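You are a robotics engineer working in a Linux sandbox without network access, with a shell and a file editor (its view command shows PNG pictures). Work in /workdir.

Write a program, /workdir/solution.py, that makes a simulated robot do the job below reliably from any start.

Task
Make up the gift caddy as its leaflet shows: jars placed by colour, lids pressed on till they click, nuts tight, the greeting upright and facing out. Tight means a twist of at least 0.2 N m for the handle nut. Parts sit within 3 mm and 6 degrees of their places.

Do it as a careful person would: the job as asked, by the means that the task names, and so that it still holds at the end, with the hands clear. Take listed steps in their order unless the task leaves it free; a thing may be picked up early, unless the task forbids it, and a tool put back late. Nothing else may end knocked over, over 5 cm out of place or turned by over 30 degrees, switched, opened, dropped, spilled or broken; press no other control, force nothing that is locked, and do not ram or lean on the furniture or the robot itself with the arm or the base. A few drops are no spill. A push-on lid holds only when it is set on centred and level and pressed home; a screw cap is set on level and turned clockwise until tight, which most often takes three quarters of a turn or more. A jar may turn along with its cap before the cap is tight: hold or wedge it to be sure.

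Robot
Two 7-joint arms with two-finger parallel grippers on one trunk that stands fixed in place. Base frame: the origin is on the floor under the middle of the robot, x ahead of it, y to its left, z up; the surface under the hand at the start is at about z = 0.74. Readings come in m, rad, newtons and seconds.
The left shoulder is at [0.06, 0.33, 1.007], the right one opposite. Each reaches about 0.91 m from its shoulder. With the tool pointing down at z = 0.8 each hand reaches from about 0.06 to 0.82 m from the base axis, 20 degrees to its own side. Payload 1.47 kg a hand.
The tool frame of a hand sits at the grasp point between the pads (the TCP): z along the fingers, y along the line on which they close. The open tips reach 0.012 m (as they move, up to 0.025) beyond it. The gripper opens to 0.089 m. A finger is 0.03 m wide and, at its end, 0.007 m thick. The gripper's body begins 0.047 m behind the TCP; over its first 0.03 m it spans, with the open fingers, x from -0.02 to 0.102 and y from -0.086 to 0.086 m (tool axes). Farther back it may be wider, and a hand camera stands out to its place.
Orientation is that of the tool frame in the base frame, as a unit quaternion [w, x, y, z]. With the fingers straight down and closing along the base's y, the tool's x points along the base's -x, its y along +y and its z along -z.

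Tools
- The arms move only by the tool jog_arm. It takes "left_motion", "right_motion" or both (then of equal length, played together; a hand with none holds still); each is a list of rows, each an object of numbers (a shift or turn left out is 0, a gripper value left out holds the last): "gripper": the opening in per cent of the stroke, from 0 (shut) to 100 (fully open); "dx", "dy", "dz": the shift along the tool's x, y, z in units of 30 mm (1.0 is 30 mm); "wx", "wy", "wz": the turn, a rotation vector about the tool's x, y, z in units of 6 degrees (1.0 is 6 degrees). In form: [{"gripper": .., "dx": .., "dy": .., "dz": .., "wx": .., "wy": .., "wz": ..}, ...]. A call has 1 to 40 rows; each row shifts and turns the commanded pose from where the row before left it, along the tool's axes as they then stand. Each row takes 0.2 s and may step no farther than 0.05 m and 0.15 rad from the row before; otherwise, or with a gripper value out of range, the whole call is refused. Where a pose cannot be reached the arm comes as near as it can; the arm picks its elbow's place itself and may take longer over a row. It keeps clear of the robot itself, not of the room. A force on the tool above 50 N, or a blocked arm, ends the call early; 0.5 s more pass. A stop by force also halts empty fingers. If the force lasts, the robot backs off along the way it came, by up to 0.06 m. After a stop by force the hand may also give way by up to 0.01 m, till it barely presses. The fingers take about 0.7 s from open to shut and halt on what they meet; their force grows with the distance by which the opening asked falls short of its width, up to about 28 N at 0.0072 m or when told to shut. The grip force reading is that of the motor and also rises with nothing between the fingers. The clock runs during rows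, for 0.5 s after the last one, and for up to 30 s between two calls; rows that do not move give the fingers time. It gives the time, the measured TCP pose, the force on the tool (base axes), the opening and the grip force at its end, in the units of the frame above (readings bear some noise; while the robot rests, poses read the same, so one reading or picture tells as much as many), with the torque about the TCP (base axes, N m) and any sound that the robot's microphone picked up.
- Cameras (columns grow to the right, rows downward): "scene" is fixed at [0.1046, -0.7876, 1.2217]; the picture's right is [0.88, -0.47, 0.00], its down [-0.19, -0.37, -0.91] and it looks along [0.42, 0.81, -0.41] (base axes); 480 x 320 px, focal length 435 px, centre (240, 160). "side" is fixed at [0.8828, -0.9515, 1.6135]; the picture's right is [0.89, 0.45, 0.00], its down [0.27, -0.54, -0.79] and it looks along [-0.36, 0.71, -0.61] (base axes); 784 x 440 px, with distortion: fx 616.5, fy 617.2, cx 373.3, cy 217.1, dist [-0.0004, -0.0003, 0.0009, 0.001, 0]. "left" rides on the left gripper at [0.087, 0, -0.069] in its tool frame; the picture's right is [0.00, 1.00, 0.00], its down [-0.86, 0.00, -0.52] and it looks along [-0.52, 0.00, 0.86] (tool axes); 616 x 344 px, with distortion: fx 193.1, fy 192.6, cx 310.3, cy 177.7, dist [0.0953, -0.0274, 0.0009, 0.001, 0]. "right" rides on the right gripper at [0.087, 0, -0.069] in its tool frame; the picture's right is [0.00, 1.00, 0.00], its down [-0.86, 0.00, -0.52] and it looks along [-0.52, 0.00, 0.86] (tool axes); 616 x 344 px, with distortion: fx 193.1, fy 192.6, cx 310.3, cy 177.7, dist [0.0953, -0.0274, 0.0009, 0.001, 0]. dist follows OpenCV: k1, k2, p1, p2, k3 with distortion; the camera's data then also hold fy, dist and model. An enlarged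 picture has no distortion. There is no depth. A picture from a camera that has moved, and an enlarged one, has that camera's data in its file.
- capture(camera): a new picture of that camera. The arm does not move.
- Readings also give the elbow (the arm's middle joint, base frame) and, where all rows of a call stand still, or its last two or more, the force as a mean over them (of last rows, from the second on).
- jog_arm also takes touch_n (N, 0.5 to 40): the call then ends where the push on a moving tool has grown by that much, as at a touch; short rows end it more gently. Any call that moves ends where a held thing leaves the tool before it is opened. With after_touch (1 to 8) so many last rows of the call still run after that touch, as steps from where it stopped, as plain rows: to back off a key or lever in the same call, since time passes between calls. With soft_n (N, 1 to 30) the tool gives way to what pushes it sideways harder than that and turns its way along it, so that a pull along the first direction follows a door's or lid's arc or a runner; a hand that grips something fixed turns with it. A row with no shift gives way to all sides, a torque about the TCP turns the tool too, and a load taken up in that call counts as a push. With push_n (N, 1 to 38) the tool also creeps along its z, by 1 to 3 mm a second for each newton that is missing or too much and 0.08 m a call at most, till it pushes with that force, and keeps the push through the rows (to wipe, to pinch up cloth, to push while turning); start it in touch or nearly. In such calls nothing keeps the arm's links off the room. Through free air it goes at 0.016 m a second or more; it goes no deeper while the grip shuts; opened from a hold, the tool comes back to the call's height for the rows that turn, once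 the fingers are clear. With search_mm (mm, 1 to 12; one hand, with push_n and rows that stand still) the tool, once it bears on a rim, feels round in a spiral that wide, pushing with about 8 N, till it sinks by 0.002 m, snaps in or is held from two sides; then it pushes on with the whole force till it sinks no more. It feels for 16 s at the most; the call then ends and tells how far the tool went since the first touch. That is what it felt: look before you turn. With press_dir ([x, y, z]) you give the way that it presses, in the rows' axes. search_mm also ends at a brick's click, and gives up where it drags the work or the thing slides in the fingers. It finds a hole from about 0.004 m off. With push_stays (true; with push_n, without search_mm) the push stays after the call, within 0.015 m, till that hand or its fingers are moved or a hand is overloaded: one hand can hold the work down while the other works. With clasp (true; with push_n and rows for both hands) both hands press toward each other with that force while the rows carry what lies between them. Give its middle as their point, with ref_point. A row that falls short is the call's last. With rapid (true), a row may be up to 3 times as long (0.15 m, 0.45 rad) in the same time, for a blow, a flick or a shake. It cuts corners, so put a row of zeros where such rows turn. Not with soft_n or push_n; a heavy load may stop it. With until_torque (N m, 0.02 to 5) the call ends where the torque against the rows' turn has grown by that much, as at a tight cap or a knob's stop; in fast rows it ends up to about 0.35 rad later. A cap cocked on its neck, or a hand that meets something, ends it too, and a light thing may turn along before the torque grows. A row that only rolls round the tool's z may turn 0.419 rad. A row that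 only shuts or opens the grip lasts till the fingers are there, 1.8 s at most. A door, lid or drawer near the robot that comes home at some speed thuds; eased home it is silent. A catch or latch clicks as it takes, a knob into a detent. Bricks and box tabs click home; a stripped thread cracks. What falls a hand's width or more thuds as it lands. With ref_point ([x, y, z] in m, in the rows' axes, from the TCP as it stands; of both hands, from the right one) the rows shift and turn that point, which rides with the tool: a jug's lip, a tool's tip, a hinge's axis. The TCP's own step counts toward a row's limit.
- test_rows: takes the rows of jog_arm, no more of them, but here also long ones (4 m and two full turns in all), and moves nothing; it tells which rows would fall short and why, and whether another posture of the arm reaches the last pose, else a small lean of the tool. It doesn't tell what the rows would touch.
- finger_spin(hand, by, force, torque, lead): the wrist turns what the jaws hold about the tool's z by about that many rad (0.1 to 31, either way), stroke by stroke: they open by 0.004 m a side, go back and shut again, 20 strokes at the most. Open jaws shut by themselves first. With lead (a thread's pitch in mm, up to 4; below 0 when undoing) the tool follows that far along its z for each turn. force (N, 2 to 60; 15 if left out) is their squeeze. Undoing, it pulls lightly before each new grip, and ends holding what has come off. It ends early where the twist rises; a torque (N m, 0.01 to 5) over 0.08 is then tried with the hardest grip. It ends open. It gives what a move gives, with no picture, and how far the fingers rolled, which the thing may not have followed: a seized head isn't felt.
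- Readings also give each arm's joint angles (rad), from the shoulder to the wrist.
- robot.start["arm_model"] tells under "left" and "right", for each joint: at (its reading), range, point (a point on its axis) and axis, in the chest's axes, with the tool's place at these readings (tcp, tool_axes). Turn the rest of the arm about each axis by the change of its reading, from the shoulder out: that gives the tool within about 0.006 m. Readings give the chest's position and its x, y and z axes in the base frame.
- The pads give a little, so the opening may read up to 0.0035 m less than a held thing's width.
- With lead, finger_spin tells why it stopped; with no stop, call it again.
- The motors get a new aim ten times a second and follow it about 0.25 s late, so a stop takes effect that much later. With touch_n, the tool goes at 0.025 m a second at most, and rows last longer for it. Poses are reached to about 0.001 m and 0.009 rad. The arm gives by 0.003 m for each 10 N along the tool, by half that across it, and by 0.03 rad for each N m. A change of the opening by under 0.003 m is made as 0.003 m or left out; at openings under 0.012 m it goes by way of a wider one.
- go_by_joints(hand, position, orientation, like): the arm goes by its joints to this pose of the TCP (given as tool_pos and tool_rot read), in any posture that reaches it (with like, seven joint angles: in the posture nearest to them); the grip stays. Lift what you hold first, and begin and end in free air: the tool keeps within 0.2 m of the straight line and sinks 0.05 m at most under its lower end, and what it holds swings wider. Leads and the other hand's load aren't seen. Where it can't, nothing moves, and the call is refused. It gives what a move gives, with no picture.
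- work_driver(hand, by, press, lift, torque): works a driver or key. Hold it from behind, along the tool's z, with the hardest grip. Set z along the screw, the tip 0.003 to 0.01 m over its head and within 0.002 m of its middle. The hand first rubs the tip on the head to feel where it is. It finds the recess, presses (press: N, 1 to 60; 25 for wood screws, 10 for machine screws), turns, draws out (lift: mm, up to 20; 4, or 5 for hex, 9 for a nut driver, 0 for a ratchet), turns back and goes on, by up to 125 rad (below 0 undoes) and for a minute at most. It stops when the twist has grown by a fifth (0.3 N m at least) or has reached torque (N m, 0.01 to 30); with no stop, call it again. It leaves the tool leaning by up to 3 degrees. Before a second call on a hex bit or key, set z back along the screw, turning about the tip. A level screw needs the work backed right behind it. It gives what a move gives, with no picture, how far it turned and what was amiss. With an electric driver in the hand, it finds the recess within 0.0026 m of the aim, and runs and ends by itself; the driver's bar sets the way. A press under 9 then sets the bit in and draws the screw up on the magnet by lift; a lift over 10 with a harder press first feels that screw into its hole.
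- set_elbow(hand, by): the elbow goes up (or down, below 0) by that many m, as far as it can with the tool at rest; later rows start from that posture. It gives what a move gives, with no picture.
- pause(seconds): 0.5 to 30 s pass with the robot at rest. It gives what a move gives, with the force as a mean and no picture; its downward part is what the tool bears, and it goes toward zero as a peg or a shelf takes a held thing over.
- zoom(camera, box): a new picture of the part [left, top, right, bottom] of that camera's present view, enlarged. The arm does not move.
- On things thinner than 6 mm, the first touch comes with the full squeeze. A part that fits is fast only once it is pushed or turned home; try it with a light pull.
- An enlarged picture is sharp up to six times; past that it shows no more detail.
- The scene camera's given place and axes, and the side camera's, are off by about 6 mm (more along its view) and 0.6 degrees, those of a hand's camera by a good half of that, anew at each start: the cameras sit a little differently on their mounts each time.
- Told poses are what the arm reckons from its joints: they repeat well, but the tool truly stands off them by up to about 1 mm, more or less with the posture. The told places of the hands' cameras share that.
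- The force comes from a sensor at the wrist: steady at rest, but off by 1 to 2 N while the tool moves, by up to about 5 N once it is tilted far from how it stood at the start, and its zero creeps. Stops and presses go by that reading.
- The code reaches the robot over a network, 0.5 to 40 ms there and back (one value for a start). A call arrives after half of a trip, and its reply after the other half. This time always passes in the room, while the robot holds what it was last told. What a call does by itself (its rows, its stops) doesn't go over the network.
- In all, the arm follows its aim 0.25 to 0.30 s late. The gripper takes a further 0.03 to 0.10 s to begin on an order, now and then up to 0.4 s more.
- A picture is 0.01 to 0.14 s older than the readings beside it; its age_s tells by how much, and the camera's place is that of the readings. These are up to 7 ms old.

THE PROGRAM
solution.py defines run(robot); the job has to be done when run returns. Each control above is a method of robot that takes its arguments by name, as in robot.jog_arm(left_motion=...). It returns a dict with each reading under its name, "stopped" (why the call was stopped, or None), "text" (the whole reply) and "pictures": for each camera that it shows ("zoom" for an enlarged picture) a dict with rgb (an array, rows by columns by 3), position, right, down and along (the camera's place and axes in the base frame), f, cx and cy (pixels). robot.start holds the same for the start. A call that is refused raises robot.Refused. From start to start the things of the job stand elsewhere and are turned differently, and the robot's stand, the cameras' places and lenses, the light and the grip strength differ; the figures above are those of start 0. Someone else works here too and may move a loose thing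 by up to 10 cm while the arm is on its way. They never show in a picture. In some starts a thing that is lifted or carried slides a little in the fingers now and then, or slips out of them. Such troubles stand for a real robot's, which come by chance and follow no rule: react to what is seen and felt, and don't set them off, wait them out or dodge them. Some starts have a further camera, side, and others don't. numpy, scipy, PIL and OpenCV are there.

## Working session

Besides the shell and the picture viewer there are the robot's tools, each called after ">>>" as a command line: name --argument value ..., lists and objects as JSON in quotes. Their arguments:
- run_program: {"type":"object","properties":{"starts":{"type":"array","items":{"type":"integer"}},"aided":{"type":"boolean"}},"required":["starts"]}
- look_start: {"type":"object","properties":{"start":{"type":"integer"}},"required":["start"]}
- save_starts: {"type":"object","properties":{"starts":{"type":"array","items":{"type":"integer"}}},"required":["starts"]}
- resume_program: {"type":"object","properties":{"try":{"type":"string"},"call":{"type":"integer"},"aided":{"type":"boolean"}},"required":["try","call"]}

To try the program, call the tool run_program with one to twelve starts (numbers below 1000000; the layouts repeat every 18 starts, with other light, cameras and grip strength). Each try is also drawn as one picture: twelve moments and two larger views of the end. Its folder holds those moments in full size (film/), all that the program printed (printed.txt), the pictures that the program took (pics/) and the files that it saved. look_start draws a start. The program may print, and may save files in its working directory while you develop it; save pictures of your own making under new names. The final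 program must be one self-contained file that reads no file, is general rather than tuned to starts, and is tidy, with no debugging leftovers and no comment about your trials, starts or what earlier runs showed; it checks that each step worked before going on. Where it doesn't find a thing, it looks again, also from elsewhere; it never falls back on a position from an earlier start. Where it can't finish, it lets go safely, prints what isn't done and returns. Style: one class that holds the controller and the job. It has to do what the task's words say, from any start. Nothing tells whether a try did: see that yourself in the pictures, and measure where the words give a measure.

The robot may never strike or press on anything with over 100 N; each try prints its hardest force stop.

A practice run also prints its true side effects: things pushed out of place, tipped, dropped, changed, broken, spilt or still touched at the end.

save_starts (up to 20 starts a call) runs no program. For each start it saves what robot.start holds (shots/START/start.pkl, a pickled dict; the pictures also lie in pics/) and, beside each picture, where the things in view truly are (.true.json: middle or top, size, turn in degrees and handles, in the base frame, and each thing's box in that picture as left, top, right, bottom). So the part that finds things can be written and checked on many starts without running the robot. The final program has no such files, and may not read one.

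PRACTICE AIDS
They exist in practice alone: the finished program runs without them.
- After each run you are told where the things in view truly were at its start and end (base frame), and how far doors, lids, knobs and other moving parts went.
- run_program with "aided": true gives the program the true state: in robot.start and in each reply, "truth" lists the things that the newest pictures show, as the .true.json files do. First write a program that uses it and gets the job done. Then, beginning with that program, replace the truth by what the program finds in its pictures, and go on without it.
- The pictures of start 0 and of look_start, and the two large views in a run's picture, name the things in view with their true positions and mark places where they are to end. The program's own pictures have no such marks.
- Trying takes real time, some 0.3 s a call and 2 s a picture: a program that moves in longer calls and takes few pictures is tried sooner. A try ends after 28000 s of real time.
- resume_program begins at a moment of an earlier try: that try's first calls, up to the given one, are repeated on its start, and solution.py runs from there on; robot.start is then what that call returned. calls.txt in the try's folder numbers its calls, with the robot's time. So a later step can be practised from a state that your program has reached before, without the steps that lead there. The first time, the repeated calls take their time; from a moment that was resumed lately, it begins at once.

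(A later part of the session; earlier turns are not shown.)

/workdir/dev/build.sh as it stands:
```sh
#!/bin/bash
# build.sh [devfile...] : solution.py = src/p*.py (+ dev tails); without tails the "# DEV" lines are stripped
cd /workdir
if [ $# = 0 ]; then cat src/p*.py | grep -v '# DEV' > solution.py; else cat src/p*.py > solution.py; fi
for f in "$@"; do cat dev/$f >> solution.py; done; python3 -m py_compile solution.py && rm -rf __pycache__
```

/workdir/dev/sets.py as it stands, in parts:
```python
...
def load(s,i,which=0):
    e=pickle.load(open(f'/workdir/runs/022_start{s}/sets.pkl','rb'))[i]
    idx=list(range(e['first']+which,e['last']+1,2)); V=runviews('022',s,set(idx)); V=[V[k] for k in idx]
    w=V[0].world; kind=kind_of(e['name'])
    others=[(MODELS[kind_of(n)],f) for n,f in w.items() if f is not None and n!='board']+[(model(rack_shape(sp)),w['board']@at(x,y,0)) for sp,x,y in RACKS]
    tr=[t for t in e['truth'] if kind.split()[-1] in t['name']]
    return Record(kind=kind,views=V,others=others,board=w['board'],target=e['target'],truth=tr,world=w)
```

```bash
cd /workdir; cat dev/brief.sh dev/log.sh; ls runs | tail -14; dev/brief.sh 036 | cut -c1-1500
```

```text
#!/bin/bash
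# brief.sh prefix : only the main events
for d in /workdir/runs/$1*; do echo "== $d"; python3 - $d/printed.txt <<'P'
import re,sys
out=''
for l in open(sys.argv[1]):
    for m in re.finditer(r'CK (\d+) PLAN ([\d.]+) (.*? \d+) (l|r)\w+ (\d+)|LEG [\d.]+ \w+ (handover|rest)|(Setback: .*)|DONE (\D+\d+) \[ *([\d.]+) +([\d.]+) *\]|(Not in place.*)|(END [\d.]+ \d+)|(CENTRE .*True)|(FOUND .*)|(STUDY)|(Traceback|Error.*)|(LOWER stopped.*?\[\S+ \S+ (?:[4-9]|\d\d)\.)',l):
        g=m.groups()
        if g[0]: out+=f" #{g[0]}:{g[2].replace(' divider','').replace(' jar','').replace(' ','')}{g[3]}{'' if g[4]=='180' else g[4]}"
        elif g[5]: out+='>'+g[5][:4]
        elif g[6]: out+='\n  '+g[6][:110]+'\n  '
        elif g[7]: out+=f"={g[8]}/{g[9]}"
        elif g[12]: out+=' CENTRE'
        elif g[13]: out+=' '+re.sub(r'array|[(),.]','',g[13])
        elif g[14]: out+=' S'
        elif g[16]: out+=' BUMP'
        else: out+='\n'+m.group(0)
print(out)
P
done
#!/bin/bash
# log.sh NNN_startS [from-regex] [lines] : the printed text, compact
grep -v '^ *$' /workdir/runs/$1/printed.txt | sed 's/-0\.0\b/0/g; s/\b0\.0\b/0/g; s/stopped in //; s/ALIGN \([0-9.]*\)[^]]*\]/A\1/g' | awk -v r="${2:-.}" '$0~r{f=1} f' | head -${3:-40} | cut -c1-${W:-230}
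034_start7
034_start9
036_start35
036_start37
036_start38
036_start40
036_start41
036_start42
036_start44
036_start45
036_start46
036_start47
036_start48
036_start51
== /workdir/runs/036_start35
 S #76:lid12r160>hand S #154:nut17r>rest S #190:nut17l145>hand S #240:yellow3l=1./1.4 #266:yellow4l170=0.8/0.4 S #316:lid12l0>hand=1./0. #376:lid9l
  Setback: the lid slipped out
   FOUND lid 9 [515 206 759] 0 S #432:lid9r=0.9/0.7 S CENTRE CENTRE
  Setback: the bar slipped out
   FOUND bar 15 [576 -29 767] 103 S CENTRE>hand=0.6/0.5 S #684:nut17r35
  Setback: the fingers missed the nut
   FOUND nut 17 [ 612 -151  759] 180 S #725:nut17r0>rest S #751:nut17r35>hand BUMP=0.5/0.1 #851:nut16r160>rest>rest S #890:nut16l
  Setback: no free way for the left hand
   BUMP=0.6/0.1 S
  Setback: the plaque is not where it was
   FOUND plaque 18 [568 -81 773] 7 S #1078:plaque18l
  Setback: the plaque slipped out
   FOUND plaque 18 [631 -25 757] 90 S
  Setback: the plaque cannot be taken
  
  Setback: the plaque cannot be taken
  
  Setback: the plaque cannot be taken
  
  Setback: the plaque cannot be taken
  
Not in place: 1 x plaque
END 2577.8 2385
== /workdir/runs/036_start37
 S S #93:lid11r130>hand #133:nut16r145>hand S #182:yellow4l=0.8/1.1 #205:yellow3l170=0.6/1.3 S #255:lid11l0>rest S #286:lid11l0>rest S
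  Setback: the lid cannot be taken
  
  Setback: the lid cannot be taken
  
  Setback: the lid cannot be taken
  
  Setback: the lid cannot be taken
  
Not in place: 2 x lid, 1 x bar, 2 x nut, 1 x plaque
END 867.7 726
== /workdir/runs/036_start38
 S S
  Setback: the lid is not where it was
   FOUND lid 14 [339 490 756] 24 S #122:lid9r170>hand S #173:nut16r>rest
  Setback: the nut slipped out
   FOUND nut 16 [363 -54 759] 0 S #215:nut16l145>hand S #265:yellow3l=0.4/1.3 #288:yellow4l135>rest
  Setback: the yellow jar slipped out
   FOUND yellow jar 4 [548 533 770] 0 S #337:yellow4l170=0.6/1.4 S #378:lid9l0>hand=1.8/0.6 #427:lid10l
  Setback: the lid slipped out
   FOUND lid 10 [432 237 775] 45 S #484:lid10r170=0.8/0.4 S
  Setback: the bar slipped out
   FOUND bar 15 [414 116 758] 180 S=0.4/0.9 S #657:nut16r35>hand BUMP=0.6/0. #759:nut17r160>rest S #795:nut17r
  Setback: the nut slipped out
   FOUND nut 17 [508 124 767] 0 S
  Setback: the nut cannot be taken
  
  Setback: the nut cannot be taken
  
  Setback: the nut cannot be taken
  
  Setback: the nut cannot be taken
  
Not in place: 1 x nut, 1 x plaque
END 1972.0 1758
== /workdir/runs/036_start40
 S #83:lid9r>hand S #136:nut17r145>hand #166:yellow3l
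  Setback: the yellow jar is not where it was
   FOUND yellow jar 3 [563 253 782] 0 S #209:yellow3l170=0.7/1.9 #232:yellow4l170=0.5/1.3 S #280:lid9l0>hand=0.7/0.6 #326:lid14l
  Setback: the lid slipped out
   FOUND lid 14 [436 137 775] 45 S #385:lid14r170=1.3/0.1 S
  Setback: the bar slipped out
   FOUND bar 15 [393 -31 758] 180 S=0.5/0.5 S #560:nut17l35>hand BUMP=0.7/0.3 #659:nut16r
  Setback: the nut slipped out
   FOUND nut 16 [ 446 -105  759] 180 S #707:nut16r35>hand BUMP=0.3/0.4 S
  Setback: the plaque is not where it was
   FOUND plaque 18 [ 417 -180  773] 7 S #874:plaque18r
  Setback: the plaque slipped out
   FOUND plaque 18 [ 472 -152  773] 90 S #933:plaque18l90>hand
  Setback: go_by_joints was refused: it found no way there; nothing moved
  
  Setback: go_by_joints was refused: it found no way there; nothing moved
  >rest>rest S #1005:plaque18l90>hand S=0.7/0.5
Not in place: nothing
END 2280.3 2116
== /workdir/runs/036_start41
 S S S #100:lid13r>hand S #151:nut16r145>hand #181:yellow3l=1.1/1.2 #204:yellow4l170=1.3/0.8 S #250:lid13l0>hand=1.2/0.8 #302:lid9l
  Setback: the lid slipped out
   FOUND lid 9 [365 135 759] 0 S #373:lid9l=1.5/1.1 CENTRE CENTRE
  Setback: the bar slipped out
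   FOUND bar 15 [337 -13 758] 0 S=0.8/0.5 S #559:nut16l35>hand BUMP=0.6/0.3 #661:nut17r170
  Setback: the right hand fell short
   #691:nut17r170>rest S #718:nut17r
  Setback: the nut slipped out
   FOUND nut 17 [ 479 -264  759] 0 S #765:nut17r BUMP=0.3/0. S #878:plaque18r
  Setback: the plaque slipped out
   FOUND plaque 18 [356 -81 756] 90 S
  Setback: the plaque cannot be taken
  
  Setback: the plaque cannot be taken
  
  Setback: the plaque cannot be taken
  
  Setback: the plaque cannot be taken
  
Not in place: 1 x plaque
END 2143.3 1991
== /workdir/runs/036_start42
 S #78:lid10r170>hand S S #138:nut17r170
  Setback: the fingers missed the nut
   FOUND nut 17 [ 436 -265  759] 0 S #180:nut17r170>rest S #219:nut17l145>hand S #265:yellow3l=1.2/1.1 #291:yellow4l90>hand=1.2/0.4 S #361:lid10l0>hand=1.2/0.4 #410:lid12l
  Setback: the lid slipped out
   FOUND lid 12 [484 187 775] 45 S #468:lid12r>rest S #507:lid12l=0.5/0.9 CENTRE
  Setback: the bar slipped out
   FOUND bar 15 [452  55 758] 180 S=1.4/1. S #683:nut17r35>hand BUMP=1./0.4 #783:nut16r
  Setback: the nut slipped out
   FOUND nut 16 [ 479 -133  763] 32 S
  Setback: the nut cannot be taken
   #857:nut16r145>rest S #886:nut16l BUMP=0.8/0.6 S #1002:plaque18r
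  Setback: the plaque slipped out
   FOUND plaque 18 [443 -50 754] 90 S #1061:plaque18l90>hand
  Setback: the right hand fell short
  
  Setback: stopped in row 9 (right hand): the force on the tool passed its limit at 50 N (the readings are from 
  
  Setback: the left hand fell short
  >rest>rest>rest>rest S #1139:plaque18l90>hand
  Setback: the right hand fell short
  >hand
  Setback: the right hand fell short
  
  Setback: the left hand fell short
  
  Setback: no free way for the right hand
  
  Setback: no free way for the left hand
  
  Setback: no free way for the left hand
  
  Setback: no free way for the left hand
  
  Setback: no free way for the left hand
  
  Setback: no free way for the left hand
  
  Setback: no free way for the left hand
  
  Setback: no free way for the left hand
  
  Setback: no free way for the left hand
  
Not in place: 1 x plaque
END 2663.7 2620
== /workdir/runs/036_start44
 S S #88:lid9r
  Setback: the lid is not where it was
   FOUND lid 9 [478 166 759] 0 S #132:lid9r>hand S #184:nut16r145>hand S #228:yellow3l=0.5/1.2 #251:yellow4l170=0.8/1.7 S #293:lid9l0>hand
  Setback: the lid slipped out
   FOUND lid 9 [577 -25 767] 180 S #392:lid9l0>hand BUMP=1.3/0.1 #441:lid10l=0.6/0.2
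  Setback: the bar slipped out
   FOUND bar 15 [457  14 758] 180 S=1.3/0.4 S #587:nut16l35>hand
  Setback: the nut slipped out
   FOUND nut 16 [540 486 747] 0 S #634:nut16l BUMP=0.6/0. #721:nut17r170>rest S #752:nut17r
  Setback: the nut slipped out
   FOUND nut 17 [536 -40 767] 180 S #801:nut17r35>hand BUMP=0.5/0.5 S #934:plaque18r
  Setback: the plaque slipped out
   FOUND plaque 18 [ 435 -102  754] 90 S #997:plaque18r90>hand>hand>hand S=1./0.5
Not in place: nothing
END 2325.7 2117
== /workdir/runs/036_start45
 S S #91:lid9r>hand S S #149:nut16r145>hand S #195:yellow3l=0.2/1.3 #223:yellow4l75>hand=0.5/1.1 S #287:lid9l0
  Setback: the fingers missed the lid
   FOUND lid 9 [525 541 747] 180 S #338:lid9l0>hand=0.7/0.2 #384:lid11l
  Setback: the lid slipped out
   FOUND lid 11 [431 213 759] 0 S #446:lid11l=0.9/0.4
  Setback: the bar slipped out
   FOUND bar 15 [400  54 758] 180 S CENTRE=0.9/0.9 S #610:nut16l35>hand BUMP=0.7/0. #709:nut17r
  Setback: the nut slipped out
   FOUND nut 17 [500 -93 761] 180 S #759:nut17r35>hand BUMP=0.3/0.2 S #877:plaque18r
  Setback: the plaque slipped out
   FOUND plaque 18 [388 -78 758] 91 S #931:plaque18r90>hand>hand>hand
  Setback: the left hand fell short
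  
  Setback: the left hand fell short
  
  Setback: the left hand fell short
  
  Setback: the left hand fell short
  
  Setback: the left hand fell short
  
  Setback: the left hand fell short
  
  Setback: the left hand fell short
  
  Setback: the left hand fell short
  
  Setback: the left hand fell short
  
  Setback: the left hand fell short
  
  Setback: the left hand fell short
  
  Setback: the left hand fell short
  
  Setback: the left hand fell short
  
  Setback: the left hand fell short
  
  Setback: the left hand fell short
  
  Setback: the left hand fell short
  
Not in place: 1 x plaque
END 2153.2 2010
== /workdir/runs/036_start46
 S #78:lid9r>hand #120:nut16r145>hand #164:yellow3l=0.7/1.1 #188:yellow4l170=0.6/1.4 S #230:lid9l0>hand=1.5/0. #282:lid10l
  Setback: the lid slipped out
   FOUND lid 10 [475 138 762] 0 S #340:lid10l=0.7/0. CENTRE
  Setback: the bar slipped out
   FOUND bar 15 [432   4 758] 180 S=0.9/1.2 S #501:nut16l35>hand BUMP=1.1/0. #605:nut17r
  Setback: the nut slipped out
   FOUND nut 17 [ 578 -178  759] 0 S #653:nut17r BUMP=0.2/0.3 S #762:plaque18r
  Setback: the plaque slipped out
   FOUND plaque 18 [447 -99 754] 90 S #824:plaque18r90>hand>hand BUMP S=1.4/2.2
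Not in place: nothing
END 1921.7 1849
== /workdir/runs/036_start47
 S #76:lid9r>hand S #125:nut16r145>hand S #173:yellow4l=0.7/1. #194:yellow3l90>hand=0.6/1.3 S #260:lid9l0>hand BUMP=0.5/0.1 #306:lid10l
  Setback: the lid slipped out
   FOUND lid 10 [484 135 775] 45 S #365:lid10r=0.6/0.2
  Setback: the bar slipped out
   FOUND bar 15 [456   9 758] 180 S BUMP BUMP=1./0.2 S #537:nut16l35>hand BUMP=0.7/0.4 #645:nut17r
  Setback: the nut slipped out
   FOUND nut 17 [ 628 -137  759] 180 S #693:nut17r35>hand BUMP=0.2/0.1 S #814:plaque18r
  Setback: the plaque slipped out
   FOUND plaque 18 [456 -93 754] 90 S #878:plaque18l90>hand
  Setback: something is in the way
  
  Setback: the left hand fell short
  >rest>rest S #954:plaque18l90>hand S #1025:plaque18l0
  Setback: the plaque is not where it was
   #1060:plaque18r0>hand>hand S #1152:plaque18l0>hand S=1.6/2.4
Not in place: nothing
END 2619.9 2420
== /workdir/runs/036_start48
 S S S #107:lid12r>hand #144:nut17r145>hand S #194:yellow3l=0.6/1.2 #217:yellow4l124>rest S #248:yellow4l170=0.5/1.5 S #291:lid12l0>hand
  Setback: no free way for the right hand
  =1.5/0.6 #389:lid11l=0.7/0.1 CENTRE
  Setback: the bar slipped out
   FOUND bar 15 [468   1 758] 180 S CENTRE BUMP=0.8/0.9 S #604:nut17l35>hand
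  Setback: the nut slipped out
   FOUND nut 17 [468 154 760] 166 S #653:nut17r35>hand
  Setback: the nut slipped out
   FOUND nut 17 [532 -22 778] 140 S
  Setback: the nut is not where it was
   FOUND nut 17 [529 -29 767] 90 S
  Setback: the nut cannot be taken
  
  Setback: the nut cannot be taken
  
  Setback: the nut cannot be taken
  
  Setback: the nut cannot be taken
  
Not in place: 2 x nut, 1 x plaque
END 1637.1 1344
== /workdir/runs/036_start51
 S S S #104:lid10r>hand S #156:nut17r145>hand S #199:yellow3l=1.1/1.1 #223:yellow4l170
  Setback: the yellow jar is not where it was
   FOUND yellow jar 4 [544 347 782] 0 S #261:yellow4l=0.6/1.2 S #311:lid10l0>hand=1.5/0.3 #359:lid9l
  Setback: the lid slipped out
   FOUND lid 9 [380 136 774] 44 S #423:lid9r=1.2/0.3 CENTRE
  Setback: the bar slipped out
   FOUND bar 15 [338  20 758] 180 S=1./0.8 S #604:nut17l35>hand BUMP
  Setback: the caddy is not where it was
   S=0.7/1. #753:nut16r170>rest S #789:nut16l
  Setback: the nut slipped out
   FOUND nut 16 [397 -54 769] 180 S
  Setback: the nut cannot be taken
  
  Setback: the nut cannot be taken
  
  Setback: the nut cannot be taken
  
  Setback: the nut cannot be taken
  
Not in place: 1 x nut, 1 x plaque
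END 1856.5 1643
```

```bash
cd /workdir; dev/build.sh; cp solution.py old/final_ctx11.py; dev/brief.sh 034 | grep -E '==|Setback' | cut -c1-100 | tr '\n' ' ' | sed 's/== .workdir.runs./\n/g; s/ *Setback://g'; echo; cat dev/ck.py; W=260 dev/log.sh 036_start45 'PLAN.*plaque.* 90' 22; W=260 dev/log.sh 036_start42 'PLAN.*plaque.* 90' 22; W=260 dev/log.sh 036_start47 'PLAN.*plaque.* 90' 12
```

```text
034_start1 the yellow jar is not where it was the lid is not where it was the lid is not where it was the lid is not where it was the plaque cannot be taken the plaque cannot be taken the plaque cannot be taken the plaque cannot be taken the plaque cannot be taken the plaque cannot be taken the plaque cannot be taken the plaque cannot be taken the plaque cannot be taken the plaque cannot be taken the plaque cannot be taken the plaque cannot be taken the plaque cannot be taken the plaque cannot be taken the plaque cannot be taken the plaque cannot be taken the plaque cannot be taken 
034_start10 the long divider slipped out the lid is not where it was the lid is not where it was the lid slipped out the plaque cannot be taken the plaque cannot be taken the plaque cannot be taken the plaque cannot be taken the plaque cannot be taken the plaque cannot be taken the plaque cannot be taken the plaque cannot be taken the plaque cannot be taken the plaque cannot be taken the plaque cannot be taken the plaque cannot be taken the plaque cannot be taken the plaque cannot be taken the plaque cannot be taken the plaque cannot be taken the plaque cannot be taken 
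034_start13 the plaque cannot be taken the plaque cannot be taken the plaque cannot be taken the plaque cannot be taken the plaque cannot be taken the plaque cannot be taken the plaque cannot be taken the plaque cannot be taken the plaque cannot be taken the plaque cannot be taken the plaque cannot be taken the plaque cannot be taken the plaque cannot be taken the plaque cannot be taken the plaque cannot be taken the plaque cannot be taken the plaque cannot be taken the plaque cannot be taken the plaque cannot be taken the plaque cannot be taken the plaque cannot be taken 
034_start14 the yellow jar slipped out the nut slipped out 
034_start17 the yellow jar is not where it was the bar does not go in the nut is not where it was the nut slipped out the nut cannot be taken the nut cannot be taken the nut cannot be taken the nut cannot be taken the nut cannot be taken the nut cannot be taken the nut cannot be taken the nut cannot be taken the nut cannot be taken the nut cannot be taken the nut cannot be taken the nut cannot be taken the nut cannot be taken the nut cannot be taken the nut cannot be taken the nut cannot be taken the nut cannot be taken 
034_start2 the lid is not where it was the lid is not where it was the lid is not where it was the lid is not where it was the lid is not where it was the lid is not where it was 
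034_start20 the green jar slipped out the green jar is not where it was the lid is not where it was the lid is not where it was the lid is not where it was the lid is not where it was the lid is not where it was 
034_start22 the orange jar slipped out the yellow jar is not where it was the nut slipped out the plaque cannot be taken the plaque cannot be taken the plaque cannot be taken the plaque cannot be taken the plaque cannot be taken the plaque cannot be taken the plaque cannot be taken the plaque cannot be taken the plaque cannot be taken the plaque cannot be taken the plaque cannot be taken the plaque cannot be taken the plaque cannot be taken the plaque cannot be taken the plaque cannot be taken the plaque cannot be taken the plaque cannot be taken the plaque cannot be taken 
034_start3 the green jar is not where it was the lid is not where it was the lid is not where it was the lid is not where it was the lid is not where it was the lid is not where it was 
034_start4 the green jar is not where it was the yellow jar slipped out the nut slipped out the plaque cannot be taken the plaque cannot be taken the plaque cannot be taken the plaque cannot be taken the plaque cannot be taken the plaque cannot be taken the plaque cannot be taken the plaque cannot be taken the plaque cannot be taken the plaque cannot be taken the plaque cannot be taken the plaque cannot be taken the plaque cannot be taken the plaque cannot be taken 
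034_start7 the green jar slipped out the nut slipped out the nut slipped out the fingers missed the nut the fingers missed the nut the fingers missed the nut the fingers missed the nut the fingers missed the nut the nut is not where it was the nut is not where it was the nut is not where it was the nut is not where it was the nut is not where it was the nut is not where it was the nut is not where it was the nut is not where it was the nut is not where it was the nut is not where it was the nut is not where it was the nut is not where it was the nut is not where it was 
034_start9 
# loadck(run,start,call) -> a FakeJob at that checkpoint (kinematic fake robot)
from fake import *
import __main__
for _n in ('Record',): setattr(__main__,_n,globals()[_n])
class U(pickle.Unpickler):
    def find_class(s,m,n):
        if n=='Record': return Record
        return super().find_class(m,n)
def loadck(run,s,call):
    d=f'/workdir/runs/{run}_start{s}'
    ck=U(open(f'{d}/ck_{call}.pkl','rb')).load(); start=ck.pop('start'); ck.pop('calls')
    L=pickle.load(open(d+'/log.pkl','rb')); now=[o for n,c,k,o in L if n<=call and 'left_tool_rot' in o][-1]
    r=Fake(start); r.st={**now,'stopped':None}; j=FakeJob(r); vars(j).update(ck); j.state=r.st; j.out=''
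    for t in j.things: t.model=MODELS[t.kind]
    for t in (j.caddy,j.board,j.leaflet): t.model=MODELS[t.name]
    for step,told in zip(j.steps,STEPS):
        for pl,(k,h,e) in zip(step,told): pl.home,pl.entry=h,e*MM
    if j.room is None: j.room=j.board.frame
    j.caddy.kind='caddy'; j.caddy.home=None
    r.attach(j); r.aim=dict(j.aim); return j
CK 931 PLAN 1980.2 plaque 18 right 90 5.9
[249] CONFIRM plaque 18 0.96 [0.2 -0.1 0 0 0 0]
[250] CONFIRM plaque 18 0.93 [0 0.1 0 0 0 -0.1]
GRIP right plaque 18 44.0 [0.3 0.1 0.2 -0.1 0.4 0]
CK 945 LEG 2018.2 right handover
[251] [252] HELD 0.81 [0.4 0 -0.5 0.6 0.1 0] READ [-0.1 -0.1  0.7  0.8] CK 959 LEG 2055.5 right handover
[253] [254] HELD 0.88 [-0.1 0 0.1 -0.5 0.3 0] READ [-0.7 -0.8  0.6  0.6] CK 973 LEG 2092.2 right handover
[255] [256] HELD 0.82 [0 0 0.1 0.1 -0.2 0.1] READ [ 0.  -0.1  0.7  0.5] Setback: the left hand fell short
Setback: the left hand fell short
Setback: the left hand fell short
Setback: the left hand fell short
Setback: the left hand fell short
Setback: the left hand fell short
Setback: the left hand fell short
Setback: the left hand fell short
Setback: the left hand fell short
Setback: the left hand fell short
Setback: the left hand fell short
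Setback: the left hand fell short
Setback: the left hand fell short
Setback: the left hand fell short
Setback: the left hand fell short
CK 1061 PLAN 2356.9 plaque 18 left 90 4.3
[271] CONFIRM plaque 18 0.76 [0 -0.3 0 0 0 0.3]
[272] CONFIRM plaque 18 1.0 [-0.1 0.5 0 0 0 -0.1]
GRIP left plaque 18 44.2 [-0.1 0 -0.3 -0.1 -0.1 0.2]
CK 1068 LEG 2375.8 left handover
[273] [274] HELD 0.85 [0 -0.2 -0.2 -0.3 -0.3 -0.1] READ [-0.1 -0.2  0.6  0.6] Setback: the right hand fell short
Setback: row 9 (right hand): the force on the tool passed its limit at 50 N (the readings are from after the stop); the commanded pose is now the measured one
Setback: the left hand fell short
[275] [276] MOVED [0.85 0.65 0.64 0.6  0.56 0.56 0.53 0.55]
BOARD 0.84 0.85 [-0.2 0 0 0 0 -0.1]
[277] [278] [279] [280] [281] [282] TRACK 0.9 [0 -0.1 0 0 0 0] CK 1105 LEG 2458.3 left rest
[283] [284] HELD 0.92 [0 0 0.1 -0.2 0.5 -0.1] READ [-0.1  0.1 -0.  -0. ] CK 1113 LEG 2474.6 left rest
[285] [286] HELD 0.94 [0 0 0 -0.1 0 -0.1] READ [-0.  -0.3  0.2  0.2] CK 1116 LEG 2476.8 left rest
[287] [288] HELD 0.94 [0 0 0 -0.1 0 0] READ [-0.  -0.   0.   0.1] CK 1119 LEG 2479.0 left rest
[289] [290] HELD 0.93 [0 0 0 0 0 0] READ [-0.1 -0.2 -0.2 -0.2] ARRIVE [-0.2 0.3 -0.1 0.3 -0.2 0.1] LOWER row 14  [0.4 0.2 -0.6 0.2 -0.2 0.1] [-0.7, -0.8, 0]
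CK 1126 [291] [292] [293] [294] [295]   LOC plaque 0.82 0.98 0 1092 [485.  548.8 742. ] 90 True
READ [-0.3  0.   0.3  0.3] STUDY plaque 18 [-0.2 -0.4 -0.1 0.9 -179.8 0.9]
CK 1139 PLAN 2516.5 plaque 18 left 90 4.2
[296] CONFIRM plaque 18 0.93 [-0.3 0.2 0 0 0 0]
[297] CONFIRM plaque 18 1.0 [0.2 -0.2 0 0 0 0]
GRIP left plaque 18 44.2 [-0.6 -0.1 0.4 0.1 0.2 0.2]
CK 1146 LEG 2534.0 left handover
CK 878 PLAN 1870.2 plaque 18 left 90 5.2
[225] CONFIRM plaque 18 0.81 [0.9 -0.9 0 0 0 0.1]
[226] CONFIRM plaque 18 0.95 [-0.5 0.6 0 0 0 0]
GRIP left plaque 18 44.1 [-0.5 -0.3 0 -0.2 0 0]
CK 885 LEG 1889.7 left handover
[227] [228] HELD 0.78 [-0.1 -0.2 0.4 -0.2 -0.2 -0.1] READ [-0.1 -0.2  0.6  0.6] Setback: something is in the way
Setback: the left hand fell short
[229] [230] MOVED [0.84 0.7  0.6  0.56 0.64 0.53 0.57 0.53]
BOARD 0.84 0.84 [-0.7 -1.4 0 0 0 0]
[231] [232] [233] [234] [235] [236] TRACK 0.9 [-0.1 -0.1 -0.1 0 0 0] CK 926 LEG 1975.0 left rest
[237] [238] HELD 0.98 [-0.2 0 0.1 -0.1 0.5 0] READ [-0.2 -0.2  0.1  0.1] CK 934 LEG 1991.0 left rest
[239] [240] HELD 0.98 [0.1 0 0 -0.1 -0.1 -0.1] READ [ 0.2  0.2 -0.2 -0.3] ARRIVE [0.1 0 -0.2 -0.2 0.1 -0.1] LOWER row 13  [-0.2 0.1 -0.6 -0.2 0.1 -0.1] [-0.6, -0.1, -0.1]
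```

```bash
cd /workdir; cat > dev/calls.py <<'E'
import pickle,sys,numpy as np
from scipy.spatial.transform import Rotation as R
run,a,b=sys.argv[1],int(sys.argv[2]),int(sys.argv[3])
L=pickle.load(open(f'/workdir/runs/{run}/log.pkl','rb'))
np.set_printoptions(suppress=True,linewidth=250)
for n,name,k,o in L:
    if a<=n<=b and name!='zoom':
        s=''
        for h in('left','right'):
            w,x,y,z=o[h+'_tool_rot']; m=R.from_quat([x,y,z,w]).as_matrix()
            s+=f" {h[0]} {(np.array(o[h+'_tool_pos'])*1e3).round().astype(int)} z{m[:,2].round(1)} q{np.array(o[h+'_joint angles']).round(1)} o{o[h+'_opening']*1e3:.0f}"
        t=o['text']; extra=[l for l in t.split('\n') if 'short' in l or 'clear' in l or 'near' in l]
        print(n,name[:3],' '.join(s.split()),(o['stopped'] or '')[:60],' '.join(extra)[:200])
E
python3 dev/calls.py 036_start45 965 1000
```

```text
965 jog l [ 370 469 1000] z[ 0.1 -0.3 -0.9] q[-0.6 -0.4 -0. 2.3 0.3 1.3 1.1] o16 r [368 11 837] z[ 0.8 0.4 -0.5] q[ 0.9 0.1 0. 2.6 -2.4 0.7 0. ] o44  
966 jog l [384 298 961] z[ 0.1 -0.7 -0.7] q[-0.3 -0.4 -0.1 2.6 0.8 1.2 0. ] o16 r [368 11 837] z[ 0.8 0.4 -0.5] q[ 0.9 0.1 0. 2.6 -2.4 0.7 0. ] o44  
967 jog l [387 151 955] z[ 0.2 -0.9 -0.4] q[ 0.1 -0.4 -0.1 2.8 1.4 1.1 -1.2] o16 r [368 11 837] z[ 0.8 0.4 -0.5] q[ 0.9 0.1 0. 2.6 -2.4 0.7 0. ] o44  
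968 jog l [388 105 894] z[ 0.2 -0.9 -0.3] q[ 0.2 -0.1 -0. 2.8 1.8 1.1 -2.1] o16 r [368 11 837] z[ 0.8 0.4 -0.5] q[ 0.9 0.1 0. 2.6 -2.4 0.7 0. ] o44  
971 jog l [384 243 950] z[ 0.2 -0.8 -0.6] q[-0.1 -0.4 -0.1 2.7 1. 1.2 -0.4] o16 r [368 11 837] z[ 0.8 0.4 -0.5] q[ 0.9 0.1 0. 2.6 -2.4 0.7 0. ] o44  
972 jog l [ 370 469 1000] z[ 0.1 -0.3 -0.9] q[-0.6 -0.4 -0. 2.3 0.3 1.3 1.1] o16 r [368 11 837] z[ 0.8 0.4 -0.5] q[ 0.9 0.1 0. 2.6 -2.4 0.7 0. ] o44  
973 jog l [ 370 469 1000] z[ 0.1 -0.3 -0.9] q[-0.6 -0.4 -0. 2.3 0.3 1.3 1.1] o89 r [368 11 837] z[ 0.8 0.4 -0.5] q[ 0.9 0.1 0. 2.6 -2.4 0.7 0. ] o44  
974 jog l [ 370 469 1000] z[ 0.1 -0.3 -0.9] q[-0.6 -0.4 -0. 2.3 0.3 1.3 1.1] o16 r [368 12 837] z[ 0.8 0.4 -0.5] q[ 0.9 0.1 0. 2.6 -2.4 0.7 0. ] o44  
975 jog l [ 370 469 1000] z[ 0.1 -0.3 -0.9] q[-0.6 -0.4 -0. 2.3 0.3 1.3 1.1] o16 r [410 -97 816] z[ 0.7 -0.1 -0.7] q[ 0.8 0. -0. 2.6 -1.7 0.7 0.4] o44  
976 jog l [ 370 469 1000] z[ 0.1 -0.3 -0.9] q[-0.6 -0.4 -0. 2.3 0.3 1.3 1.1] o16 r [ 409 -174 813] z[ 0.3 -0.4 -0.9] q[ 0.7 0. -0.1 2.6 -0.9 0.7 0.7] o44  
977 jog l [ 370 469 1000] z[ 0.1 -0.3 -0.9] q[-0.6 -0.4 -0. 2.3 0.3 1.3 1.1] o16 r [ 399 -189 807] z[-0.1 -0.2 -1. ] q[ 0.6 0.1 -0.1 2.5 -0.2 0.8 1.1] o44  
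978 jog l [ 370 470 1000] z[ 0.1 -0.3 -0.9] q[-0.6 -0.4 -0. 2.3 0.3 1.3 1.1] o16 r [ 395 -161 810] z[-0.2 0.3 -0.9] q[ 0.5 0.1 -0.2 2.4 0.5 0.8 1.6] o44  
979 jog l [ 370 469 1000] z[ 0.1 -0.3 -0.9] q[-0.6 -0.4 -0. 2.3 0.3 1.3 1.1] o16 r [ 379 -148 825] z[ 0.1 0.7 -0.7] q[ 0.4 -0.1 -0.2 2.7 1.3 0.7 2. ] o44  
980 jog l [399 -56 882] z[ 0.3 -0.7 -0.6] q[-0. 0.1 0.9 2.4 2. 0.3 2. ] o16 r [ 379 -148 825] z[ 0.1 0.7 -0.7] q[ 0.4 -0.1 -0.2 2.7 1.3 0.7 2. ] o44  
981 go_ l [400 -55 883] z[ 0.3 -0.7 -0.6] q[0.8 0.1 0.1 2.4 2. 0.3 2.1] o16 r [ 378 -148 826] z[ 0.1 0.7 -0.7] q[ 0.4 -0.1 -0.2 2.7 1.3 0.7 2. ] o44  
984 jog l [412 -94 850] z[ 0.2 0. -1. ] q[ 0.5 1. 1. 1.2 2.1 -1.3 1.7] o15 r [ 379 -148 824] z[ 0.1 0.7 -0.7] q[ 0.4 -0.1 -0.2 2.7 1.3 0.7 2. ] o44  left hand out of reach, approached as far as the arm can: row 12 (row 12: the arm would meet the other arm; short by 0.005 m and 0.07 rad)
985 jog l [420 -92 812] z[ 0.2 0. -1. ] q[ 0.5 1.2 1.1 1.2 1.9 -1.3 1.7] o16 r [ 382 -151 824] z[ 0.1 0.7 -0.7] q[ 0.4 -0.1 -0.2 2.7 1.3 0.7 2. ] o45 stopped in row 11 (left hand): the force on the tool changed 
986 jog l [421 -92 816] z[ 0.2 0. -1. ] q[ 0.5 1.2 1.1 1.2 1.9 -1.4 1.7] o16 r [ 382 -152 825] z[ 0.1 0.7 -0.7] q[ 0.4 -0.1 -0.2 2.7 1.3 0.7 2. ] o45  left hand out of reach, approached as far as the arm can: row 1 (row 1: the arm would meet the other arm; short by 0.003 m and 0.0 rad)
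987 jog l [420 -92 817] z[ 0.2 0. -1. ] q[ 0.5 1.2 1.1 1.2 1.9 -1.4 1.7] o16 r [ 382 -152 825] z[ 0.1 0.7 -0.7] q[ 0.4 -0.1 -0.2 2.7 1.3 0.7 2. ] o45  left hand out of reach, approached as far as the arm can: row 1 (row 1: the arm would meet the other arm; short by 0.006 m and 0.0 rad)
988 jog l [420 -92 817] z[ 0.2 0. -1. ] q[ 0.5 1.2 1.1 1.2 1.9 -1.4 1.7] o16 r [ 382 -152 825] z[ 0.1 0.7 -0.7] q[ 0.4 -0.1 -0.2 2.7 1.3 0.7 2. ] o45  left hand out of reach, approached as far as the arm can: row 1 (row 1: the arm would meet the other arm; short by 0.006 m and 0.0 rad)
989 jog l [420 -92 817] z[ 0.2 0. -1. ] q[ 0.5 1.2 1.1 1.2 1.9 -1.4 1.7] o16 r [ 382 -152 825] z[ 0.1 0.7 -0.7] q[ 0.4 -0.1 -0.2 2.7 1.3 0.7 2. ] o45  left hand out of reach, approached as far as the arm can: row 1 (row 1: the arm would meet the other arm; short by 0.006 m and 0.0 rad)
990 jog l [420 -92 817] z[ 0.2 0. -1. ] q[ 0.5 1.2 1.1 1.2 1.9 -1.4 1.7] o16 r [ 382 -152 825] z[ 0.1 0.7 -0.7] q[ 0.4 -0.1 -0.2 2.7 1.3 0.7 2. ] o45  left hand out of reach, approached as far as the arm can: row 1 (row 1: the arm would meet the other arm; short by 0.006 m and 0.0 rad)
991 jog l [420 -92 817] z[ 0.2 0. -1. ] q[ 0.5 1.2 1.1 1.2 1.9 -1.4 1.7] o16 r [ 382 -152 825] z[ 0.1 0.7 -0.7] q[ 0.4 -0.1 -0.2 2.7 1.3 0.7 2. ] o45  left hand out of reach, approached as far as the arm can: row 1 (row 1: the arm would meet the other arm; short by 0.006 m and 0.0 rad)
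992 jog l [420 -92 817] z[ 0.2 0. -1. ] q[ 0.5 1.2 1.1 1.2 1.9 -1.4 1.7] o16 r [ 382 -152 825] z[ 0.1 0.7 -0.7] q[ 0.4 -0.1 -0.2 2.7 1.3 0.7 2. ] o45  left hand out of reach, approached as far as the arm can: row 1 (row 1: the arm would meet the other arm; short by 0.006 m and 0.0 rad)
993 jog l [420 -92 817] z[ 0.2 0. -1. ] q[ 0.5 1.2 1.1 1.2 1.9 -1.4 1.7] o16 r [ 382 -152 825] z[ 0.1 0.7 -0.7] q[ 0.4 -0.1 -0.2 2.7 1.3 0.7 2. ] o45  left hand out of reach, approached as far as the arm can: row 1 (row 1: the arm would meet the other arm; short by 0.006 m and 0.0 rad)
994 jog l [420 -92 817] z[ 0.2 0. -1. ] q[ 0.5 1.2 1.1 1.2 1.9 -1.4 1.7] o16 r [ 382 -152 825] z[ 0.1 0.7 -0.7] q[ 0.4 -0.1 -0.2 2.7 1.3 0.7 2. ] o45  left hand out of reach, approached as far as the arm can: row 1 (row 1: the arm would meet the other arm; short by 0.006 m and 0.0 rad)
995 jog l [420 -92 817] z[ 0.2 0. -1. ] q[ 0.5 1.2 1.1 1.2 1.9 -1.4 1.7] o16 r [ 382 -152 825] z[ 0.1 0.7 -0.7] q[ 0.4 -0.1 -0.2 2.7 1.3 0.7 2. ] o45  left hand out of reach, approached as far as the arm can: row 1 (row 1: the arm would meet the other arm; short by 0.006 m and 0.0 rad)
996 jog l [420 -92 817] z[ 0.2 0. -1. ] q[ 0.5 1.2 1.1 1.2 1.9 -1.4 1.7] o16 r [ 382 -152 825] z[ 0.1 0.7 -0.7] q[ 0.4 -0.1 -0.2 2.7 1.3 0.7 2. ] o45  left hand out of reach, approached as far as the arm can: row 1 (row 1: the arm would meet the other arm; short by 0.006 m and 0.0 rad)
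997 jog l [420 -92 817] z[ 0.2 0. -1. ] q[ 0.5 1.2 1.1 1.2 1.9 -1.4 1.7] o16 r [ 382 -152 824] z[ 0.1 0.7 -0.7] q[ 0.4 -0.1 -0.2 2.7 1.3 0.7 2. ] o45  left hand out of reach, approached as far as the arm can: row 1 (row 1: the arm would meet the other arm; short by 0.006 m and 0.0 rad)
998 jog l [420 -92 817] z[ 0.2 0. -1. ] q[ 0.5 1.2 1.1 1.2 1.9 -1.4 1.7] o16 r [ 382 -152 824] z[ 0.1 0.7 -0.7] q[ 0.4 -0.1 -0.2 2.7 1.3 0.7 2. ] o45  left hand out of reach, approached as far as the arm can: row 1 (row 1: the arm would meet the other arm; short by 0.006 m and 0.0 rad)
999 jog l [420 -92 817] z[ 0.2 0. -1. ] q[ 0.5 1.2 1.1 1.2 1.9 -1.4 1.7] o16 r [ 382 -152 824] z[ 0.1 0.7 -0.7] q[ 0.4 -0.1 -0.2 2.7 1.3 0.7 2. ] o45  left hand out of reach, approached as far as the arm can: row 1 (row 1: the arm would meet the other arm; short by 0.006 m and 0.0 rad)
1000 jog l [420 -92 817] z[ 0.2 0. -1. ] q[ 0.5 1.2 1.1 1.2 1.9 -1.4 1.7] o16 r [ 382 -152 824] z[ 0.1 0.7 -0.7] q[ 0.4 -0.1 -0.2 2.7 1.3 0.7 2. ] o45  left hand out of reach, approached as far as the arm can: row 1 (row 1: the arm would meet the other arm; short by 0.006 m and 0.0 rad)
```

```bash
cd /workdir; for d in runs/036_start{35,40,44,46,47} runs/034_start{2,3,9,14}; do echo -n "$d: "; grep -oE '(HELD [0-9.]+ \[[^]]*\] )?READ \[[^]]*\]' $d/printed.txt | awk -F'READ' '{n=split($2,a," "); if(n>=4) printf "%s%s ", ($1!=""?"H":"S"), $2}' | tr -s ' '; echo; done; cat dev/see.py
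```

```text
runs/036_start35: S [13.5 7.6 -4.8 -5. ] S [18.8 11.8 -6.4 -6.2] S [-25.1 -24.1 71.5 40.4] S [ 91.4 54. -32. -31.1] 
runs/036_start40: S [-1.9 -2.1 5.5 2.8] S [13.2 4.5 -5.9 -7. ] S [ 48.9 32.4 -17.8 -17.1] S [104. 65.2 -38.5 -35.9] H [20. 12. -7. -6.7] H [19.8 11.9 -7. -6.7] S [ 97.1 56.8 -35.8 -33.3] H [21.5 12.8 -8.1 -7.5] H [0.1 0. 0. 0. ] S [18.8 10.5 -6.3 -5.8] 
runs/036_start44: S [18.9 9.7 -6.9 -6.8] S [ 3.8 3.7 -5.1 -5.1] S [ 2.1 2. -2.7 -2.9] H [0.2 0.1 0.3 0.3] H [ 0.8 0.7 -0.1 -0.1] H [-0.5 -0.6 0.4 0.4] H [ 4.9 5.7 -1.6 -1.7] H [0.1 0. 0. 0. ] H [0.1 0. 0. 0. ] S [18.7 10.4 -6.4 -6.1] 
runs/036_start46: S [18.7 10.7 -7.3 -6.6] S [ 3.7 3.6 -5. -5. ] S [ 1.5 1.4 -1.7 -1.9] H [ 0.3 0.2 -0. -0. ] H [ 7.2 7.4 -2.1 -2.4] H [0.1 0. 0. 0. ] H [0.1 0. 0. 0. ] H [0.1 0. 0. 0. ] S [15.7 6.2 -5.3 -6.1] 
runs/036_start47: S [18.4 7.8 -5.8 -6.2] S [-4.9 -5. 3.7 3.7] S [ 2.1 2.1 -2.7 -2.9] H [-0.1 -0.2 0.6 0.6] H [-0.2 -0.2 0.1 0.1] H [ 0.2 0.2 -0.2 -0.3] S [ 2. 1.8 -2.5 -2.6] H [ 0.5 0.5 -0.6 -0.8] H [0.1 0. 0. 0. ] S [11.8 13.3 -5.1 -6.6] H [0.1 0. 0. 0. ] H [ 3.4 4.3 -2. -1.6] H [0.1 0. 0. 0. ] H [0.1 0. 0. 0. ] S [11.3 12.1 -4.8 -6.4] H [0.1 0. 0. 0. ] H [0.1 0. 0. 0. ] S [13.8 4.9 -5.9 -6.9] 
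runs/034_start2: 
runs/034_start3: S [16.9 7.6 -6.3 -7.2] H [0.1 0. 0. 0. ] H [0.1 0. 0. 0. ] S [19.2 11.3 -6.9 -6.3] 
runs/034_start9: S [18.9 10.8 -6.8 -6.2] H [0.1 0. 0. 0. ] H [0.1 0. 0. 0. ] S [11.9 9.8 -3.1 -4.9] 
runs/034_start14: S [18.7 11.4 -7.6 -7.2] H [0.1 0. 0. 0. ] H [0.1 0. 0. 0. ] S [19.1 10.1 -6.2 -6.8] 
from off import *
# see.py run start cols idx... [r]  (r = raw)
raw=sys.argv[-1]=='r'; a=sys.argv[1:-1] if raw else sys.argv[1:]
V=runviews(a[0],a[1],set(map(int,a[3:])))
sheet([label(V[int(i)].rgb[...,::-1].copy() if raw else drawworld(V[int(i)]),f'{i} c{V[int(i)].call}') for i in a[3:]],int(a[2]))
```

```bash
cd /workdir; ls runs/036_start35/ | grep ck_ | sed 's/ck_//; s/.pkl//' | sort -n | tail -4 | tr '\n' ' '; ls runs/036_start41/ | grep ck_ | sed 's/ck_//; s/.pkl//' | sort -n | tail -4| tr '\n' ' '; ls runs/036_start37/ | grep ck_ | sed 's/ck_//; s/.pkl//' | sort -n | tail -6 | tr '\n' ' '; W=200 dev/log.sh 036_start41 'FOUND plaque' 14; W=200 dev/log.sh 036_start35 'FOUND plaque 18 .*631' 10
```

```text
1137 1160 1180 1200 939 967 990 1013 338 348 369 379 400 410 READ [ 2.   1.8 -4.1 -3. ] FOUND plaque 18 (array([356., -81., 756.]), 90)
CK 923 [228] [229] [230] [231] [232]   LOC plaque 0.78 0.94 0.1 950 [355.4 -80.8 754.6] 89 False
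READ [-0.3 -0.6 -0.4  0.7] STUDY plaque 18 [-0.3 -0.1 -1.2 -176.7 29.3 0.8]
CK 939 Setback: the plaque cannot be taken
[233] [234] MOVED [0.82 0.66 0.63 0.63 0.56 0.53 0.52 0.58]
BOARD 0.81 0.82 [-0.9 0.6 0 0 0 -0.1]
[235] [236] [237] [238] [239] [240] TRACK 0.87 [-0.5 0 -0.1 0 0 0] CONFIRM plaque 18 0.93 [0.1 0.5 0 0 0 0]
CK 967 Setback: the plaque cannot be taken
[241] [242] MOVED [0.81 0.65 0.66 0.62 0.56 0.54 0.59 0.51]
BOARD 0.81 0.81 [-1.0 0.2 0 0 0 -0.1]
[243] [244] [245] [246] [247] [248] TRACK 0.86 [0 0 0 0 0 0] CONFIRM plaque 18 0.92 [0 0 0 0 0 0.1]
CK 990 Setback: the plaque cannot be taken
[249] [250] MOVED [0.84 0.66 0.65 0.56 0.57 0.56 0.55 0.52]
BOARD 0.81 0.84 [-0.8 0.7 0 0 0 -0.1]
READ [-25.1 -24.1  71.5  40.4] FOUND plaque 18 (array([631., -25., 757.]), 90)
CK 1120 [284] [285] [286] [287] [288]   LOC plaque 0.88 0.63 1.4 754 [630.5 -24.6 753. ] 89 False
READ [ 91.4  54.  -32.  -31.1] STUDY plaque 18 [-0.1 0.3 -3.9 -0.5 -0.9 0]
CK 1137 Setback: the plaque cannot be taken
[289] [290] MOVED [0.83 0.56 0.64 0.6  0.6  0.6  0.58 0.49]
BOARD 0.83 0.83 [-1.6 0.2 0 0 0 -0.2]
[291] [292] [293] [294] [295] [296] TRACK 0.91 [-1.0 -1.0 1.0 0 0 -0.4] CK 1160 Setback: the plaque cannot be taken
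[297] [298] MOVED [0.79 0.53 0.67 0.62 0.59 0.61 0.59 0.5 ]
BOARD 0.78 0.79 [-1.4 -0.6 0 0 0 -0.2]
[299] [300] [301] [302] [303] [304] TRACK 0.91 [0 -0.1 -0.1 0 0 0] CK 1180 Setback: the plaque cannot be taken
```

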